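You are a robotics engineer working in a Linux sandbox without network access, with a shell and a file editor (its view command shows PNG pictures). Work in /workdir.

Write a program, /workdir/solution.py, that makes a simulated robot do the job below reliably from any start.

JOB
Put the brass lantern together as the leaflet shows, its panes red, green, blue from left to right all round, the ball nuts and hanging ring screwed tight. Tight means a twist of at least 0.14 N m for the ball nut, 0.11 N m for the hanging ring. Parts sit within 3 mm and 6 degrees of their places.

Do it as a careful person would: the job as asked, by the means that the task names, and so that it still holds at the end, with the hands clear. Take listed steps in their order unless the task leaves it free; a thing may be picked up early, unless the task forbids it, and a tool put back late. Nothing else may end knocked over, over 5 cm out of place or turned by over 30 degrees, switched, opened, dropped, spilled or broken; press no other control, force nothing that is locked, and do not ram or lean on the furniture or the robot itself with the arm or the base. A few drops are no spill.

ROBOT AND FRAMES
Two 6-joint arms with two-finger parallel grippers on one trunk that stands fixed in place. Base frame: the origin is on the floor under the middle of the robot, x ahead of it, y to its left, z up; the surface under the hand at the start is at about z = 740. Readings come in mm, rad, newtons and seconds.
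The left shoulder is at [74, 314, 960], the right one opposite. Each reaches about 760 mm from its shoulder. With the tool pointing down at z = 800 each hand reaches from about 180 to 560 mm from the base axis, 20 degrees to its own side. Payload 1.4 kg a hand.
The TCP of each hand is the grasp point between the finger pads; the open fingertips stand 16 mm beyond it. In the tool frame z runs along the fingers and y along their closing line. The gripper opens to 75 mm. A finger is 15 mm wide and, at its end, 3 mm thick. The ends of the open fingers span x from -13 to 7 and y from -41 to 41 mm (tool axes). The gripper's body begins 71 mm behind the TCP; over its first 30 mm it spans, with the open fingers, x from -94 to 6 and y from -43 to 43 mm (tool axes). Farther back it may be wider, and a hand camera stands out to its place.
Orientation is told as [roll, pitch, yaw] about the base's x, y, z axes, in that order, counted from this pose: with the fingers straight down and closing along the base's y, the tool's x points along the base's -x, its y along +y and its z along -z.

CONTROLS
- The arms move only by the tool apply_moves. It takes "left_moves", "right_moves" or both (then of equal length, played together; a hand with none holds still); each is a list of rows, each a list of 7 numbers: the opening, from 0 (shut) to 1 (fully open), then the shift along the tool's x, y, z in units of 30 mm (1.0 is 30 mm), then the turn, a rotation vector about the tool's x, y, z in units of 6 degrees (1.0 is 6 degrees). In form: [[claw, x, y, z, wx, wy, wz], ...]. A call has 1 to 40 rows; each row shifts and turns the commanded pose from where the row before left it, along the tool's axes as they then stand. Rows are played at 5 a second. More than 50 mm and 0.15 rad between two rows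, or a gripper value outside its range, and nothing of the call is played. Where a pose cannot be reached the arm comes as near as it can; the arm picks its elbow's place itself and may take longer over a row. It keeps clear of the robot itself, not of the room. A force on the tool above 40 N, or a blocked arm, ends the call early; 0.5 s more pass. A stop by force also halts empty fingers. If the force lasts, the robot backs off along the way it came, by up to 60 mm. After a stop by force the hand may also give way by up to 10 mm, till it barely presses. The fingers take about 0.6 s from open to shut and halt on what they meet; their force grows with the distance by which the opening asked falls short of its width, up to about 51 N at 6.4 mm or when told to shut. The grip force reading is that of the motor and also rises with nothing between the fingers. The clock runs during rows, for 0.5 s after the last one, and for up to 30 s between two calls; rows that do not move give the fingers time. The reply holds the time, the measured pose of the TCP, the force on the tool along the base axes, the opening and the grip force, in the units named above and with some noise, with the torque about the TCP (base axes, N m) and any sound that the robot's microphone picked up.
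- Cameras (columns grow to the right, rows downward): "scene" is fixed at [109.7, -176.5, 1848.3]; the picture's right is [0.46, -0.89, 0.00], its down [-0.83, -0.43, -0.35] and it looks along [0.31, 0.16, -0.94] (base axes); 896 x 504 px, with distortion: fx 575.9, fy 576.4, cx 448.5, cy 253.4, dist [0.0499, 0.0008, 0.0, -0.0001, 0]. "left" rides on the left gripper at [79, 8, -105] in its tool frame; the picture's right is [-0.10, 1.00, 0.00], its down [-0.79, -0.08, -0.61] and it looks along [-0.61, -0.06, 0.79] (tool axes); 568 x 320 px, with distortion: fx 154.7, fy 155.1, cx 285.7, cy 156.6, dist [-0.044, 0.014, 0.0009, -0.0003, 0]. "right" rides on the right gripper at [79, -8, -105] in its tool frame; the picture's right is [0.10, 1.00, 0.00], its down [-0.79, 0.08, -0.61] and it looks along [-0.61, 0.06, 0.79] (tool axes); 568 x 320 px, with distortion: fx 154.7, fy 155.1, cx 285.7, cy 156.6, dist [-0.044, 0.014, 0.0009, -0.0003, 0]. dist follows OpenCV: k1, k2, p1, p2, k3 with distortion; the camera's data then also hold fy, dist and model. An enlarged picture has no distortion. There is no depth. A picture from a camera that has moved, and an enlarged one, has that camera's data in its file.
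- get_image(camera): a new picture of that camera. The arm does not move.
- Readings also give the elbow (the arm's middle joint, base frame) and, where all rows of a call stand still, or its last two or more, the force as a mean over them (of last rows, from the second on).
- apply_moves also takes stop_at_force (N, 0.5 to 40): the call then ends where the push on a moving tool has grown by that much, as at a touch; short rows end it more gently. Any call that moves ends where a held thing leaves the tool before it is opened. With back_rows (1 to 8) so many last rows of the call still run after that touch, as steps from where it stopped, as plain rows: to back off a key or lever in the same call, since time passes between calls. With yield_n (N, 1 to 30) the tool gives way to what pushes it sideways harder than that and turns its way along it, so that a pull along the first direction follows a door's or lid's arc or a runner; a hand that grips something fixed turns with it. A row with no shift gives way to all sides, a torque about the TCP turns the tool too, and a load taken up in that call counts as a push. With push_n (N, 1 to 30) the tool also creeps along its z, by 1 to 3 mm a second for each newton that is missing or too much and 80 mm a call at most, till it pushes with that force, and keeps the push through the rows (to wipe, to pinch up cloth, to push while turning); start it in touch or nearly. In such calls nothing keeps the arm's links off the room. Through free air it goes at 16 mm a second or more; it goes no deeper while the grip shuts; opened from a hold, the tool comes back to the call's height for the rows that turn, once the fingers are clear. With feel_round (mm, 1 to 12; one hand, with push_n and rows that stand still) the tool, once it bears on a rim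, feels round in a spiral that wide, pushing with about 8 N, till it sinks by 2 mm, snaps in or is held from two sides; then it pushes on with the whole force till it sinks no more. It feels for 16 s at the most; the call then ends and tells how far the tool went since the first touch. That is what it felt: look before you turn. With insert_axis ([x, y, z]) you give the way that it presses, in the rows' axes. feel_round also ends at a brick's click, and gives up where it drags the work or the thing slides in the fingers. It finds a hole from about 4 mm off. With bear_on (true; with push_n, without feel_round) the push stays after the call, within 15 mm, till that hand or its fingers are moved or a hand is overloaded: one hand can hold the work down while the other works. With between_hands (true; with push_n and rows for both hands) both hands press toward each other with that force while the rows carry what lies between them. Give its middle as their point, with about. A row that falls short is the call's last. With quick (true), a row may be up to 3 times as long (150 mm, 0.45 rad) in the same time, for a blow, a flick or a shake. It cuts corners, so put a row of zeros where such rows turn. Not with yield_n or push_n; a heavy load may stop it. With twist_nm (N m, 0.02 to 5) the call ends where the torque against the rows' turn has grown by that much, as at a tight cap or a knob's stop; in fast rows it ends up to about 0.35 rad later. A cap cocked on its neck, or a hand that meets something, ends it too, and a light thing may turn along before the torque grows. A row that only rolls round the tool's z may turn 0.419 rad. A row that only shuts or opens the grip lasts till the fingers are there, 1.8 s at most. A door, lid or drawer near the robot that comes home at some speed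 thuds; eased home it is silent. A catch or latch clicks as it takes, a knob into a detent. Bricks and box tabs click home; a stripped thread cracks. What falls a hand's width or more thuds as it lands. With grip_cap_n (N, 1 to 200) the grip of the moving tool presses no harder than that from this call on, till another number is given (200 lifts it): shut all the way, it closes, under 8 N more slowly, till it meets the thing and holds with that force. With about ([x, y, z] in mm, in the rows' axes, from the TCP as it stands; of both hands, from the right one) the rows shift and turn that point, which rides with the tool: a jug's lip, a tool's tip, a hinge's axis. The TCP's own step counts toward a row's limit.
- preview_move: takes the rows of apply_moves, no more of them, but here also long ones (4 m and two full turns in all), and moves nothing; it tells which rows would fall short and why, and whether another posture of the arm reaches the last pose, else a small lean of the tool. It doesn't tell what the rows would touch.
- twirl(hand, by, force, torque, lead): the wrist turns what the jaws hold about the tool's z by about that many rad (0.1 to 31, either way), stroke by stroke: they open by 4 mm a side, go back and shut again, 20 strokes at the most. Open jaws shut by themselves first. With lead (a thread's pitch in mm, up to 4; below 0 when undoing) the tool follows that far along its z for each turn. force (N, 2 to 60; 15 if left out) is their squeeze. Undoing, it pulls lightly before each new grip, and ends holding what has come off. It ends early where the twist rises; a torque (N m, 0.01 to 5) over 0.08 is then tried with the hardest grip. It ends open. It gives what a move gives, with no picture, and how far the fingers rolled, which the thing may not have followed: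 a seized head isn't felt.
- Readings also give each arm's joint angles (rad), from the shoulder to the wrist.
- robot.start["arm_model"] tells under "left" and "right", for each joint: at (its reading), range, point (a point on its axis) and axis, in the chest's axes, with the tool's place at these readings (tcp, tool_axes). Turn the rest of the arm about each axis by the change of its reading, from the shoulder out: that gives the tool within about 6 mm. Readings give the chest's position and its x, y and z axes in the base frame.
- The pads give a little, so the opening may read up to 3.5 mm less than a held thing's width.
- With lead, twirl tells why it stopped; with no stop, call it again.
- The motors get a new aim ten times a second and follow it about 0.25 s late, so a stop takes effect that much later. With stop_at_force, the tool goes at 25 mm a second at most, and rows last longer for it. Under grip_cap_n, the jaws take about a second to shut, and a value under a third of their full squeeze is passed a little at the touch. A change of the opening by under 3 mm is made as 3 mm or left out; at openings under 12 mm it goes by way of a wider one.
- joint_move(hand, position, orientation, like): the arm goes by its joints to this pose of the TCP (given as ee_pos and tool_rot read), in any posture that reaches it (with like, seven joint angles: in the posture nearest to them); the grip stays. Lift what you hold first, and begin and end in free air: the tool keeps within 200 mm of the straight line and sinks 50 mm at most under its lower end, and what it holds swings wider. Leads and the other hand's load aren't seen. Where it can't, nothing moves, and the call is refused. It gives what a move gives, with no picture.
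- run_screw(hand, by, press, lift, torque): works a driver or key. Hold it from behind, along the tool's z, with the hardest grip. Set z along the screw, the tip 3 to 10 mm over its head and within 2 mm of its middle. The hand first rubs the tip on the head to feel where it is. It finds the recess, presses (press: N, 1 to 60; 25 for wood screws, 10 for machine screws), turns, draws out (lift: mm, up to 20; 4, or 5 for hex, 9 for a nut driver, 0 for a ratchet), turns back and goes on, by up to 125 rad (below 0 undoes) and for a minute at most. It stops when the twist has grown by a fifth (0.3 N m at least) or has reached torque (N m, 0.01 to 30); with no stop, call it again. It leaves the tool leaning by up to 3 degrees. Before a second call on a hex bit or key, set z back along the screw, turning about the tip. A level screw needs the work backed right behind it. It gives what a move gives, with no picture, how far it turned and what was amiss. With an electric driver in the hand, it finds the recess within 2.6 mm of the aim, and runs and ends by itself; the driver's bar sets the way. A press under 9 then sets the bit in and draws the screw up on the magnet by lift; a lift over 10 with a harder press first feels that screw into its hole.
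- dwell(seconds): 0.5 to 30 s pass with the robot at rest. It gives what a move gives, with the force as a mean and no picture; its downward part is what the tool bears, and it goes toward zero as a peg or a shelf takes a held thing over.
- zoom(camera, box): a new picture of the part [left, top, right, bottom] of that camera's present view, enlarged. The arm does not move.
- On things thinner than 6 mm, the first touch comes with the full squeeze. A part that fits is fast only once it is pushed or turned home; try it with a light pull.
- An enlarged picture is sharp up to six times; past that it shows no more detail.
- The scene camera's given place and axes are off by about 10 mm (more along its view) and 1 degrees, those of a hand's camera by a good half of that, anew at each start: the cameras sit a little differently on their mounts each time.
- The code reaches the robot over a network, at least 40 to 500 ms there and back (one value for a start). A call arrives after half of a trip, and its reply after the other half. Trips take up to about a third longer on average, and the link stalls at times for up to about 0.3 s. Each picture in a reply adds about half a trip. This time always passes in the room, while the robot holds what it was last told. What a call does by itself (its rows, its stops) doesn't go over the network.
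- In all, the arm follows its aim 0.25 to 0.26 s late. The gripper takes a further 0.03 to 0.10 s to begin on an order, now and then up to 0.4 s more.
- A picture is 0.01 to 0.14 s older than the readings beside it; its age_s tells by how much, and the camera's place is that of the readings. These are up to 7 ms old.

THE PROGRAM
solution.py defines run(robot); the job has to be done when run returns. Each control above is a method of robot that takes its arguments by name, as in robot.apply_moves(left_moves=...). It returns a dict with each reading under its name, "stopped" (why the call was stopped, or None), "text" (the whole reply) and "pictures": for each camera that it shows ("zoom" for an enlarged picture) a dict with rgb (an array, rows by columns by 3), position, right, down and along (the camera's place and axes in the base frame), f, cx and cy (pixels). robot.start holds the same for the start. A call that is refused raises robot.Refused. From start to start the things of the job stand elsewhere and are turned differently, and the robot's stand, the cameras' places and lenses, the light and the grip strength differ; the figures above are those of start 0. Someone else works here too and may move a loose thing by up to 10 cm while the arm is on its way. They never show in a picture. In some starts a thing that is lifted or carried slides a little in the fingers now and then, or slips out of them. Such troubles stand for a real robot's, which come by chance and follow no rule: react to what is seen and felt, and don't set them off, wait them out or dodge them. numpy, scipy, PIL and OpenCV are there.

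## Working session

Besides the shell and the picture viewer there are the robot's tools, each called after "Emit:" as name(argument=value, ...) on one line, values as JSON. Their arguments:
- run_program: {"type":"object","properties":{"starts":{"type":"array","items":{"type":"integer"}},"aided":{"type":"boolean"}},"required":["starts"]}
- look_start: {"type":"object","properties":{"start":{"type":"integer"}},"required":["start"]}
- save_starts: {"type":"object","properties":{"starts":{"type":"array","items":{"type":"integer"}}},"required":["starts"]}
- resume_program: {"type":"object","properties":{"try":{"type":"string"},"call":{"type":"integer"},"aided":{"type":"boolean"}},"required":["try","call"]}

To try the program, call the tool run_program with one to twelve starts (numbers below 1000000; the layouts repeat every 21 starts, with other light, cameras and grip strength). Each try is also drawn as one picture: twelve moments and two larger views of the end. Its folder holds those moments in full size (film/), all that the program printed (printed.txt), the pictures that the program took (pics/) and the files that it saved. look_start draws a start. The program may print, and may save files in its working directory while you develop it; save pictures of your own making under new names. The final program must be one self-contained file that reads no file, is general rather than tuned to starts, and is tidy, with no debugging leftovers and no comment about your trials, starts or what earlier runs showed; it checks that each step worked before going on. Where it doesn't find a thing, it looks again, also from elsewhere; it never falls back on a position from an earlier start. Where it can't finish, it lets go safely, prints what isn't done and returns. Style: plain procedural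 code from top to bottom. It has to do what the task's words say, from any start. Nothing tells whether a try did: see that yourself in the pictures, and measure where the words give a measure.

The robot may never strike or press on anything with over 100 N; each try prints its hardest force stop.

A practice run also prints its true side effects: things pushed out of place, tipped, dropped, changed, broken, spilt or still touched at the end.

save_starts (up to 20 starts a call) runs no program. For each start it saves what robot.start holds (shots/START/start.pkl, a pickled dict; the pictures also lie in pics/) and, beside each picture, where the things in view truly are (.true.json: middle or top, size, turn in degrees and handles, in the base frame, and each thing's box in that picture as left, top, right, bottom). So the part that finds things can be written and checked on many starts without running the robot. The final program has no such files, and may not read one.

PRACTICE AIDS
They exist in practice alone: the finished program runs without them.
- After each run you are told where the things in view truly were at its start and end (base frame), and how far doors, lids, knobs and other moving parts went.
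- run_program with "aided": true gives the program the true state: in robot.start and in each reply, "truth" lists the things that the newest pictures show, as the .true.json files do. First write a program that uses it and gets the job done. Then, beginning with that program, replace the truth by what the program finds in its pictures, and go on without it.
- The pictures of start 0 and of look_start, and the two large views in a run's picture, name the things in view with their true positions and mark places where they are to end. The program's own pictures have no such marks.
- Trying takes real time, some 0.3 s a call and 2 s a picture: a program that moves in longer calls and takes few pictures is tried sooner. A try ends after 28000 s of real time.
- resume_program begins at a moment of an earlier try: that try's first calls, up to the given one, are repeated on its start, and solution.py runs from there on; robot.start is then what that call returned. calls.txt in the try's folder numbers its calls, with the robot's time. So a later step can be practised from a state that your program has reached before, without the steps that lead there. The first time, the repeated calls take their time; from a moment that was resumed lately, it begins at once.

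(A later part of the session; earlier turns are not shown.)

```bash
cd /workdir; ls; ls dev dev/src; wc -l dev/src/*.py; cat dev/src/10_geometry.py dev/src/20_models.py
```

```text
__pycache__
dev
pics
runs
shots
solution.py
start0
dev:
__pycache__
base0.py
dog.py
e1.py
e10.py
e2.py
e3.py
e4.py
e5.py
e6.py
e7.py
e8.py
e9.py
ed.py
eng0.py
fit2.pkl
k0.py
lib.py
log.py
mk.sh
mock.py
sfit.py
shift_to_edges.txt
src
src_014
t1.py
t10.py
t11.py
t12.py
t13.py
t14.py
t15.py
t16.py
t17.py
t18.py
t19.py
t2.py
t20.py
t21.py
t22.py
t23.py
t24.py
t25.py
t26.py
t3.py
t4.py
t5.py
t6.py
t7.py
t8.py
t9.py
tools.py
v1.py

dev/src:
10_geometry.py
20_models.py
30_arm.py
40_plan.py
50_vision.py
60_find.py
70_grip.py
80_build.py
90_main.py
   92 dev/src/10_geometry.py
  142 dev/src/20_models.py
  152 dev/src/30_arm.py
  133 dev/src/40_plan.py
  286 dev/src/50_vision.py
  302 dev/src/60_find.py
  316 dev/src/70_grip.py
  194 dev/src/80_build.py
  131 dev/src/90_main.py
 1748 total
"""Puts the brass lantern together.

The hand cameras fit models of the parts to their pictures. Views of the frame first calibrate both
arms. The frame is then pulled within reach and each part is picked, measured in the fingers,
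steered over its place, set in and checked. Lengths are in mm, angles in rad, poses are 4 x 4 matrices.
"""
import cv2
import numpy as np
from numpy.linalg import inv, norm
from scipy.optimize import least_squares
from scipy.spatial.transform import Rotation

X, Y, Z = np.eye(3)
PI = np.pi
DEG = PI / 180
SIDE = {'left': 1, 'right': -1}
TABLE = 740.0
BOARD = 8.0

job = {}
arms = {}


# ---------------------------------------------------------------- geometry

def at(position):
    """Pose(s) that only shift."""
    position = np.asarray(position, float)
    pose = np.tile(np.eye(4), position.shape[:-1] + (1, 1))
    pose[..., :3, 3] = position
    return pose


def shift(x=0.0, y=0.0, z=0.0):
    return at(np.stack(np.broadcast_arrays(x, y, z), -1))


def spin(axis, angle=1.0):
    """Pose(s) that only turn, by the rotation vector axis * angle."""
    vector = np.asarray(angle, float)[..., None] * axis
    size = norm(vector, axis=-1)[..., None, None] + 1e-12
    cross = np.cross(np.eye(3), vector[..., None, :]) / size
    pose = at(np.zeros_like(vector))
    pose[..., :3, :3] += np.sin(size) * cross + (1 - np.cos(size)) * cross @ cross
    return pose


def twist(six):
    """Pose(s) from a shift and a rotation vector."""
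    return at(six[..., :3]) @ spin(six[..., 3:])


def untwist(pose):
    turn = Rotation.from_matrix(pose[..., :3, :3].reshape(-1, 3, 3)).as_rotvec()
    return np.concatenate([pose[..., :3, 3], turn.reshape(pose.shape[:-2] + (3,))], -1)


def apply(pose, points):
    """Points (n x 3) as placed by each of the poses."""
    return np.asarray(points, float) @ np.swapaxes(pose[..., :3, :3], -1, -2) + pose[..., None, :3, 3]


def unit(vector):
    return vector / (norm(vector, axis=-1, keepdims=True) + 1e-12)


def combos(*choices):
    """Every combination of the choices, as one flat array for each."""
    return [axis.ravel() for axis in np.meshgrid(*choices, indexing='ij')]


def around(count):
    return np.arange(count) * 2 * PI / count


def between(start, end, shares):
    """Poses on the straight way from start to end."""
    step = untwist(inv(start) @ end)
    return start[..., None, :, :] @ twist(step[..., None, :] * np.asarray(shares)[:, None])


def tilt_of(pose):
    return np.arccos(np.clip(pose[..., 2, 2], -1, 1))


def heading_of(vector):
    return np.arctan2(vector[..., 1], vector[..., 0])


DOWN = spin(Y, PI)


# ---------------------------------------------------------------- models of the parts and the gripper

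def solid(points, faces):
    """A closed surface: its triangles, and its edges with the normals of the two faces at each."""
    points = np.asarray(points, float)
    _, first, same = np.unique(points.round(4) + 0.0, axis=0, return_index=True, return_inverse=True)
    faces = first[same.ravel()][faces]
    normals = np.cross(points[faces[:, 1]] - points[faces[:, 0]], points[faces[:, 2]] - points[faces[:, 0]])
    real = norm(normals, axis=1) > 1e-9
    faces, normals = faces[real], unit(normals[real])
    owner, edges = {}, []
    for index, face in enumerate(faces):
        for a, b in zip(face, np.roll(face, -1)):
            other = owner.get((b, a))
            if other is not None and normals[index] @ normals[other] < 0.99999:
                edges.append((a, b, index, other))
            owner[a, b] = index
    edges = np.array(edges)
    pairs = normals[edges[:, 2:]]
    return {'faces': points[faces], 'edges': points[edges[:, :2]], 'normals': pairs,
            'sharp': (pairs[:, 0] * pairs[:, 1]).sum(1) < np.cos(0.56)}


def bands(rings, count):
    """Triangles that join rings of points."""
    ring, index = combos(np.arange(rings - 1), np.arange(count))
    a, b = ring * count + index, ring * count + (index + 1) % count
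    return np.vstack([np.c_[a, b, b + count], np.c_[a, b + count, a + count]])


def lathe(profile, sides):
    """Turns a profile of (radius, height) points about z."""
    points = [(r * np.cos(a), r * np.sin(a), z) for r, z in profile for a in around(sides)]
    return solid(points, bands(len(profile), sides))


def loft(rings, cap=((0, 1, 2), (0, 2, 3))):
    """Joins rings of points from the bottom up, and closes both ends with the cap's triangles."""
    count, cap = len(rings[0]), np.array(cap)
    faces = [bands(len(rings), count), cap[:, ::-1], cap + count * (len(rings) - 1)]
    return solid(np.concatenate(rings), np.vstack(faces))


def rectangle(x0, x1, y0, y1, z):
    return [(x0, y0, z), (x1, y0, z), (x1, y1, z), (x0, y1, z)]


def moved(model, pose):
    return {'faces': apply(pose, model['faces']), 'edges': apply(pose, model['edges']),
            'normals': model['normals'] @ pose[:3, :3].T, 'sharp': model['sharp']}


def joined(*models):
    return {key: np.concatenate([model[key] for model in models]) for key in models[0]}


def block(x, y, low, high, place=np.eye(4), radius=0.0):
    """An obstacle: a box of half widths x and y whose upright edges are rounded."""
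    return np.r_[inv(place @ shift(z=(low + high) / 2)).ravel(), x, y, (high - low) / 2, radius]


def drum(radius, low, high, place=np.eye(4)):
    return block(radius, radius, low, high, place, radius)


FLOOR, POST_TOP, STUD_TOP, STUD_CIRCLE, SLOT = 28.0, 140.0, 157.0, 63.5, 55.0
CORNERS = spin(Z, around(6))
SIDES = spin(Z, around(6) + PI / 6)
STUDS = CORNERS[::2] @ shift(STUD_CIRCLE)
LOOP = shift(z=32.7) @ spin(X, PI / 2)
THREADED = [(0, 8), (3, 8), (3, 0), (10.9, 0), (10.9, 13)]
STUD = lathe([(0, POST_TOP), (3, POST_TOP), (3, STUD_TOP - 1), (2, STUD_TOP), (0, STUD_TOP)], 12)
HOLE = lathe([(0, 7.9), (3.8, 7.9), (3.8, 8.05), (0, 8.05)], 6)
MARKS = {kind: joined(*[moved(mark, pose) for pose in STUDS]) for kind, mark in (('frame', STUD), ('crown', HOLE))}


def frame_model():
    base = lathe([(0, 0), (80, 0), (80, 3), (70.3, 12.7), (70.3, 20.5), (76, 27.5), (76, FLOOR), (0, FLOOR)], 6)
    seat = lathe([(23.5, FLOOR), (26, FLOOR), (26, 34), (23.5, 34), (23.5, FLOOR)], 24)
    jaw = apply(SIDES[0], [(61.1, -21.15, 0), (58, -21.15, 0), (58, -26.8, 0),
                           (52, -26.8, 0), (52, -21.15, 0), (49, -21.15, 0)])
    section = np.vstack([[70.55, 0, 0], jaw, [56.6, 0, 0], jaw[::-1] * (1, -1, 1)])
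    half = np.array([(0, 1, 3), (1, 2, 3), (0, 3, 4), (0, 4, 7), (4, 5, 6), (4, 6, 7)])
    post = loft([section + FLOOR * Z, section + POST_TOP * Z], np.vstack([half, (14 - half[:, ::-1]) % 14]))
    return joined(base, seat, *[moved(post, pose) for pose in CORNERS], MARKS['frame'])


def pane_model():
    rims = [(26, 0, 2.5), (22.3, 3.7, 2.5), (22.3, 3.7, 1.5), (0, 55, 1.5)]
    rims = [(w, edge, -y) for w, edge, y in rims[::-1]] + rims
    rings = [[(-w, y, edge), (-w, y, 110 - edge), (w, y, 110 - edge), (w, y, edge)] for w, edge, y in rims]
    return solid(np.concatenate(rings), bands(len(rings), 4))


def dome_model():
    roof = lathe([(0, 0), (42, 0), (42, 8), (50.5, 8), (43, 41), (12.9, 69), (0, 69)], 6)
    return joined(roof, lathe([(0, 69), (11, 69), (11, 86), (3, 86), (3, 95), (0, 95)], 12))


def ring_model():
    tube = [(16.3 + 2.8 * np.cos(a), 2.8 * np.sin(a)) for a in np.r_[around(12), 0]]
    return joined(lathe(THREADED + [(7, 13), (7, 16.7), (0, 16.7)], 20), moved(lathe(tube, 12), LOOP))


MODELS = {
    'frame': frame_model(),
    'cup': lathe([(0, 0), (22.5, 0), (22.5, 24), (19.7, 24), (19.7, 3), (0, 3)], 24),
    'candle': lathe([(0, 0), (17.9, 0), (17.9, 61.5), (16, 63.5), (0, 63.5)], 24),
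    'pane': pane_model(),
    'crown': joined(lathe([(44.1, 0), (77, 0), (77, 8), (44.1, 8), (44.1, 0)], 6), MARKS['crown']),
    'dome': dome_model(),
    'nut': lathe(THREADED + [(7.7, 14.6), (5.7, 16.3), (7.1, 19.1), (7.5, 21.7), (6.9, 24.5), (5.2, 26.8), (2.7, 28.3), (0, 29)], 20),
    'ring': ring_model(),
}
ROUND = ('cup', 'candle', 'nut')
GLASS = loft([rectangle(-22.3, 22.3, -1, 1, z) for z in (22, 50, 78, 106.3)])
HEIGHT = {kind: model['faces'][..., 2].max() for kind, model in MODELS.items()}
SIZE = {kind: norm(model['faces'] - Z * HEIGHT[kind] / 2, axis=2).max() for kind, model in MODELS.items()}
BLOCKS = {
    'frame': [drum(80, 0, FLOOR)] + [drum(3.5, POST_TOP, STUD_TOP, pose) for pose in STUDS]
    + [block(6.1, 6.5, FLOOR, POST_TOP, pose @ shift(SLOT, y)) for pose in SIDES for y in (-27.6, 27.6)],
    'cup': [drum(23, 0, 24)],
    'candle': [drum(18, 0, 64), drum(2, 64, 72)],
    'pane': [block(26, 2.5, 0, 110)],
    'crown': [block(14.3, 36, 0, 8, pose @ shift(52.4)) for pose in SIDES],
    'dome': [drum(50, 0, 45), drum(36, 45, 57), drum(23, 57, 68), drum(11, 68, 95)],
    'nut': [drum(11, 0, 14), drum(8, 14, 29.5)],
    'ring': [drum(11, 0, 15), drum(19.5, -3, 3, LOOP)],
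}

# A finger from its root to its tip: z, its extent toward -x, and its thickness.
FINGER = np.array([(-66, -98, 24), (-53, -98, 24), (-45, -71, 21), (-37, -55, 18), (-28, -46, 15), (-20, -38, 12),
                   (-12, -31, 9), (-5, -25, 6.5), (2, -18, 5), (9, -12, 4), (16, -6, 3)], float)
FINGER_BLIND = loft([rectangle(x - 1.5, 9.5, -0.5, thick + 1.5, z + 1.5) for z, x, thick in FINGER[[0, 1, 3, 7, 10]]])
BODY_BLIND = loft([rectangle(-95, 10, -45, 45, z) for z in (-200, -66)])
FINGER_POINTS = np.array([(x, y, z) for z, reach, thick in FINGER
                          for x in np.linspace(reach, 7.5, int(3 - reach / 14)) for y in (0, thick)])
BODY_BALLS = np.array([(x, y, -81, 13) for x in (-78, -53, -28, -3) for y in (-32, -11, 11, 32)]
                      + [(-44, 0, -110, 34), (-44, 0, -140, 34), (-44, 0, -166, 40), (85, 0, -118, 21)]
                      + [(x, 0, -121, 9) for x in (5, 25, 45, 65)], float)
```

```bash
cd /workdir; cat dev/src/30_arm.py dev/src/40_plan.py
```

```text
# ---------------------------------------------------------------- the arms

LOWEST = np.array([-2.5, -0.4, 0.55, -1.46, 0.3, -1.98])
HIGHEST = np.array([2.9, 1.98, 2.9, 1.47, 2.85, 1.98])
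FOREARM = np.hypot(245, 60)


def shoulder(hand):
    return shift(60, 300 * SIDE[hand], 960)


def links(hand, q):
    """Poses of the forearm, the wrist and the tool of the ideal arm at joint angles q."""
    side, q = SIDE[hand], np.moveaxis(q, -1, 0)
    upper = shoulder(hand) @ spin(Z, -side * q[0]) @ shift(20) @ spin(Y, q[1])
    forearm = upper @ shift(z=264) @ spin(Y, q[2] - PI / 2)
    wrist = forearm @ shift(245, 0, 60) @ spin(Y, q[3] - PI / 2)
    tool = wrist @ shift(z=-74) @ spin(X, side * (q[4] - PI / 2)) @ spin(Z, side * q[5]) @ shift(-44, 0, -166.3) @ DOWN
    return forearm, wrist, tool


def ideal_joints(hand, tool):
    """Joint angles of the ideal arm for tool poses. Out of reach, the elbow comes out beyond its end."""
    side = SIDE[hand]
    centre = (inv(shoulder(hand)) @ tool @ shift(-44, 0, -166.3))[..., :3, 3]
    heading = heading_of(centre)
    local = spin(Z, -heading) @ tool
    pitch = np.arctan2(-local[..., 0, 2], -local[..., 2, 2])
    lean = np.arcsin(np.clip(local[..., 1, 2], -1, 1))
    out = np.hypot(centre[..., 0], centre[..., 1]) - 20 + 74 * np.sin(pitch)
    up = centre[..., 2] + 74 * np.cos(pitch)
    bend = np.arccos(np.clip((out ** 2 + up ** 2 - 264 ** 2 - FOREARM ** 2) / (2 * 264 * FOREARM), -1, 1))
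    lift = np.arctan2(out, up) - np.arctan2(FOREARM * np.sin(bend), 264 + FOREARM * np.cos(bend))
    elbow = bend + np.arctan2(60, 245)
    roll = heading_of((spin(X, -lean) @ spin(Y, -pitch) @ local @ DOWN)[..., :3, 0])
    return np.stack([-side * heading, lift, elbow, pitch + PI - lift - elbow, PI / 2 + side * lean, side * roll], -1)


def stand(hand, errors):
    """How far the arm's foot is off. The errors are six each for the joints, the foot and the camera."""
    return shoulder(hand) @ twist(errors[6:12]) @ inv(shoulder(hand))


def true_links(hand, q, errors=None):
    errors = arms[hand]['errors'] if errors is None else errors
    return stand(hand, errors) @ np.array(links(hand, q + errors[:6]))


def joints_for(hand, tool):
    """The joint readings at which the tool truly has this pose."""
    errors = arms[hand]['errors']
    return ideal_joints(hand, inv(stand(hand, errors)) @ tool) - errors[:6]


def leeway(q):
    """How far the joints are from their ends."""
    return np.minimum(q - LOWEST, HIGHEST - q).min(-1)


def read_pose(hand):
    roll, pitch, yaw = job['readings'][hand + '_tool_rot']
    return at(job['readings'][hand + '_ee_pos']) @ spin(Z, yaw) @ spin(Y, pitch) @ spin(X, roll) @ DOWN


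def read_joints(hand):
    return ideal_joints(hand, read_pose(hand))


def tool_pose(hand):
    return true_links(hand, read_joints(hand))[2]


def goal_pose(hand):
    return true_links(hand, arms[hand]['goal'])[2]


def gap(hand):
    return job['readings'][hand + '_grip_width']


def call(control, **arguments):
    reply = getattr(job['robot'], control)(**arguments)
    if 'left_ee_pos' in reply:
        job['readings'] = reply
    return reply


def restart(hand):
    """After a call that moved the command by itself: takes the arm's place as its command."""
    arms[hand].update(goal=read_joints(hand), trim=np.zeros(6), aim=read_pose(hand))


def take_up_slack(hand):
    """Makes the next moves count from where the arm is, whatever sag and friction hold it off its goal."""
    arm, q = arms[hand], read_joints(hand)
    arm.update(goal=q, trim=np.clip(arm['trim'] + arm['goal'] - q, -0.12, 0.12))


def play(hand, goals, **options):
    """Plays one row for each set of joint angles. Tells whether all were played in full."""
    arm = arms[hand]
    for first in range(0, len(goals), 40):
        batch = np.array(goals[first:first + 40])
        aims = links(hand, batch + arm['trim'])[2]
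        steps = untwist(inv(np.concatenate([[arm['aim']], aims[:-1]])) @ aims) / np.repeat([30, 6 * DEG], 3)
        rows = [[arm['opening'] / 75, *step] for step in steps.round(6).tolist()]
        reply = call('apply_moves', **{hand + '_moves': rows}, **options)
        arm.update(goal=batch[-1], aim=aims[-1])
        if reply['stopped'] or 'short' in reply['text']:
            restart(hand)
            return False
    return True


def paced(hand, path, pace):
    """Rows along a fine path of joint angles, eased at both ends; a pace of 1 is full speed."""
    tools = links(hand, path)[2]
    steps = untwist(inv(tools[:-1]) @ tools[1:])
    effort = np.max([norm(steps[:, :3], axis=1) / 45, norm(steps[:, 3:], axis=1) / 0.135,
                     abs(np.diff(path, axis=0)).max(1) / 0.2], 0)
    length = np.r_[0, np.cumsum(effort)]
    count = int(length[-1] / pace) + (3 if length[-1] > pace / 2 else 1)
    speeds = np.minimum(np.minimum(np.arange(count) + 1, count - np.arange(count)) / 2, 1)
    marks = np.cumsum(speeds) / speeds.sum() * length[-1]
    return list(np.stack([np.interp(marks, length, joint) for joint in path.T], 1))


def glide(hand, *poses, pace=0.3, **options):
    """Moves the tool along straight lines through the poses."""
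    goals, start = [], goal_pose(hand)
    for pose in poses:
        path = joints_for(hand, between(start, pose, np.linspace(0, 1, 30)))
        if leeway(path).min() < -0.1:
            return False
        goals, start = goals + paced(hand, path, pace), pose
    return play(hand, goals, **options)


def settle(hand, pose, tolerance=0.9):
    """Corrects the command until the readings have the tool at the pose."""
    for _ in range(3):
        if norm(tool_pose(hand)[:3, 3] - pose[:3, 3]) < tolerance:
            break
        take_up_slack(hand)
        glide(hand, pose)


def set_fingers(hand, opening, **options):
    arms[hand]['opening'] = float(np.clip(opening, 0, 75))
    play(hand, [arms[hand]['goal']], **options)


# ---------------------------------------------------------------- keeping clear

def other(hand):
    return 'left' if hand == 'right' else 'right'


def placed(blocks, pose):
    blocks = np.array(blocks)
    blocks[:, :16] = (blocks[:, :16].reshape(-1, 4, 4) @ inv(pose)).reshape(-1, 16)
    return list(blocks)


def parts_of(kind, colour=None):
    return [part for part in job['parts'] if part['kind'] == kind and colour in (None, part['colour'])]


def pose_of(part):
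    """Parts that are built in ride with the frame."""
    return job['frame']['pose'] @ part['seat'] if 'seat' in part else part['pose']


def obstacles(hand, ignore=(), other_arm=True):
    """The robot's trunk and other arm, the room, and all parts that are known and not in this hand."""
    blocks = [block(300, 520, 0, 872, shift(-128)), block(200, 200, 0, 1400, shift(-150)),
              drum(105, -900, 40, shoulder(hand)), drum(105, -900, 290, shoulder(other(hand)))] + job['room']
    if other_arm:
        forearm, wrist, tool = true_links(other(hand), arms[other(hand)]['goal'])
        blocks += [block(185, 55, -20, 115, forearm @ shift(120)), drum(55, -120, 50, wrist),
                   block(65, 70, -200, -35, tool @ shift(-44)), block(40, 55, -35, 30, tool @ shift(-20)),
                   block(55, 30, -145, -90, tool @ shift(55))]
    for part in job['parts']:
        if not any(part is skipped for skipped in (*ignore, arms[hand]['part'])):
            blocks += placed(BLOCKS[part['kind']], pose_of(part))
    return np.array(blocks)


def distance_to(blocks, points):
    """Distance from each point to the nearest block."""
    flat = points.reshape(-1, 3).astype(np.float32)
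    low, high = flat.min(0), flat.max(0)
    nearest = np.full(len(flat), 200, np.float32)
    for row in blocks.astype(np.float32):
        pose, half, radius = row[:16].reshape(4, 4), row[16:19], row[19]
        span = abs(pose[:3, :3]) @ (high - low) / 2
        if (abs(pose[:3, :3] @ (low + high) / 2 + pose[:3, 3]) - span - half).max() > 90:
            continue
        x, y, z = abs(pose[:3, :3] @ flat.T + pose[:3, 3:]) - (half - (radius, radius, 0))[:, None].astype(np.float32)
        flank = np.hypot(np.maximum(x, 0), np.maximum(y, 0)) + np.minimum(np.maximum(x, y), 0) - radius
        outside = np.hypot(np.maximum(flank, 0), np.maximum(z, 0))
        nearest = np.minimum(nearest, outside + np.minimum(np.maximum(flank, z), 0))
    return nearest.reshape(points.shape[:-1])


def clearance(hand, q, blocks, opening, load=None, ground=TABLE):
    """Least distance from the arm at joint angles q to the blocks and the ground. Fingertips may brush the ground."""
    forearm, wrist, tool = true_links(hand, q)
    fingers = FINGER_POINTS + Y * opening / 2
    hand_points = np.vstack([fingers, fingers * (1, -1, 1)] + ([] if load is None else [load]) + [BODY_BALLS[:, :3]])
    points = np.concatenate([apply(tool, hand_points), apply(wrist, [(0, 0, 0), (0, 0, -40)]),
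                             apply(forearm, [(x, 0, 55) for x in (0, 60, 120, 180)])], -2)
    radii = np.r_[np.zeros(len(hand_points) - len(BODY_BALLS)), BODY_BALLS[:, 3], [40] * 6]
    heights = points[..., 2] - ground + np.where(radii > 0, -5, 5)
    return (np.minimum(distance_to(blocks, points), heights) - radii).min(-1)


def load_points(hand):
    """Points of the held part, in the tool's axes."""
    part = arms[hand]['part']
    if part is None:
        return None
    corners = np.unique(MODELS[part['kind']]['faces'].reshape(-1, 3).round(1), axis=0)
    return apply(inv(part['grip']), corners[::len(corners) // 50 + 1])


def penalties(hand, routes, opening, blocks, margin=3.0, wanted=12.0, ground=TABLE, load=None):
    """What each route (a row of tool poses) costs for being near a joint's end or an obstacle; inf if it can't be."""
    q = joints_for(hand, routes)
    room = leeway(q).min(1)
    costs = np.full(len(routes), np.inf)
    possible = np.flatnonzero((room > 0) & (abs(np.diff(q, axis=1)).max((1, 2), initial=0) < 1.6))
    for first in range(0, len(possible), 100):
        batch = possible[first:first + 100]
        clear = clearance(hand, q[batch], blocks, opening, load, ground).min(1)
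        tight = np.clip(wanted - clear, 0, None) / (wanted - margin) + np.interp(room[batch], (0, 0.04, 0.15), (1.5, 0.45, 0))
        costs[batch] = np.where(clear < margin, np.inf, tight)
    return costs


def plan(hand, end):
    """Corners of a clear path in joint space from the arm's goal to the end, or None."""
    arm, blocks, load = arms[hand], obstacles(hand), load_points(hand)
    ends = np.array([arm['goal'], end])
    places = true_links(hand, ends)[2][:, :3, 3]
    spare = clearance(hand, ends, blocks, gap(hand), load)

    def is_clear(a, b):
        path = np.linspace(a, b, int(abs(b - a) @ (22, 20, 16, 12, 10, 7)) + 3)
        away = norm(true_links(hand, path)[2][:, None, :3, 3] - places, axis=2)
        needed = np.minimum((np.minimum(spare, 25) - 3 + 0.1 * away).min(1), 22)
        return (clearance(hand, path, blocks, gap(hand), load) > needed).all()

    if is_clear(*ends):
        return list(ends)
    random = np.random.default_rng(0)
    stops = ends[0] + random.uniform(-0.1, 1.1, (600, 1)) * (ends[1] - ends[0])
    stops += random.normal(size=(600, 6)) * random.uniform(0.1, 0.7, (600, 1))
    stops = stops[leeway(stops) > 0]
    stops = stops[clearance(hand, stops, blocks, gap(hand), load) > 30]
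    stops = stops[np.argsort(norm(stops[:, None] - ends, axis=2).sum(1))][:120]
    reached = [], []
    for stop in stops:
        sides = [is_clear(tip, stop) for tip in ends]
        if all(sides):
            return [ends[0], stop, ends[1]]
        if any(sides):
            reached[sides.index(True)].append(stop)
    pairs = sorted(((a, b) for a in reached[0] for b in reached[1]), key=lambda pair: norm(pair[0] - pair[1]))
    return next(([ends[0], a, b, ends[1]] for a, b in pairs[:120] if is_clear(a, b)), None)


def travel(hand, pose):
    """Brings the tool to the pose along a clear path. Tells whether it got there."""
    arm, end = arms[hand], joints_for(hand, pose)
    corners = plan(hand, end)
    if corners is None:
        return False
    pace = 0.9 if arm['part'] is None else 0.6
    goals = [q for a, b in zip(corners, corners[1:]) for q in paced(hand, np.linspace(a, b, 40), pace)]
    if arm['part'] is None and abs(arm['trim']).max() < 0.02:
        arm['trim'] = np.zeros(6)
    return play(hand, goals)
```

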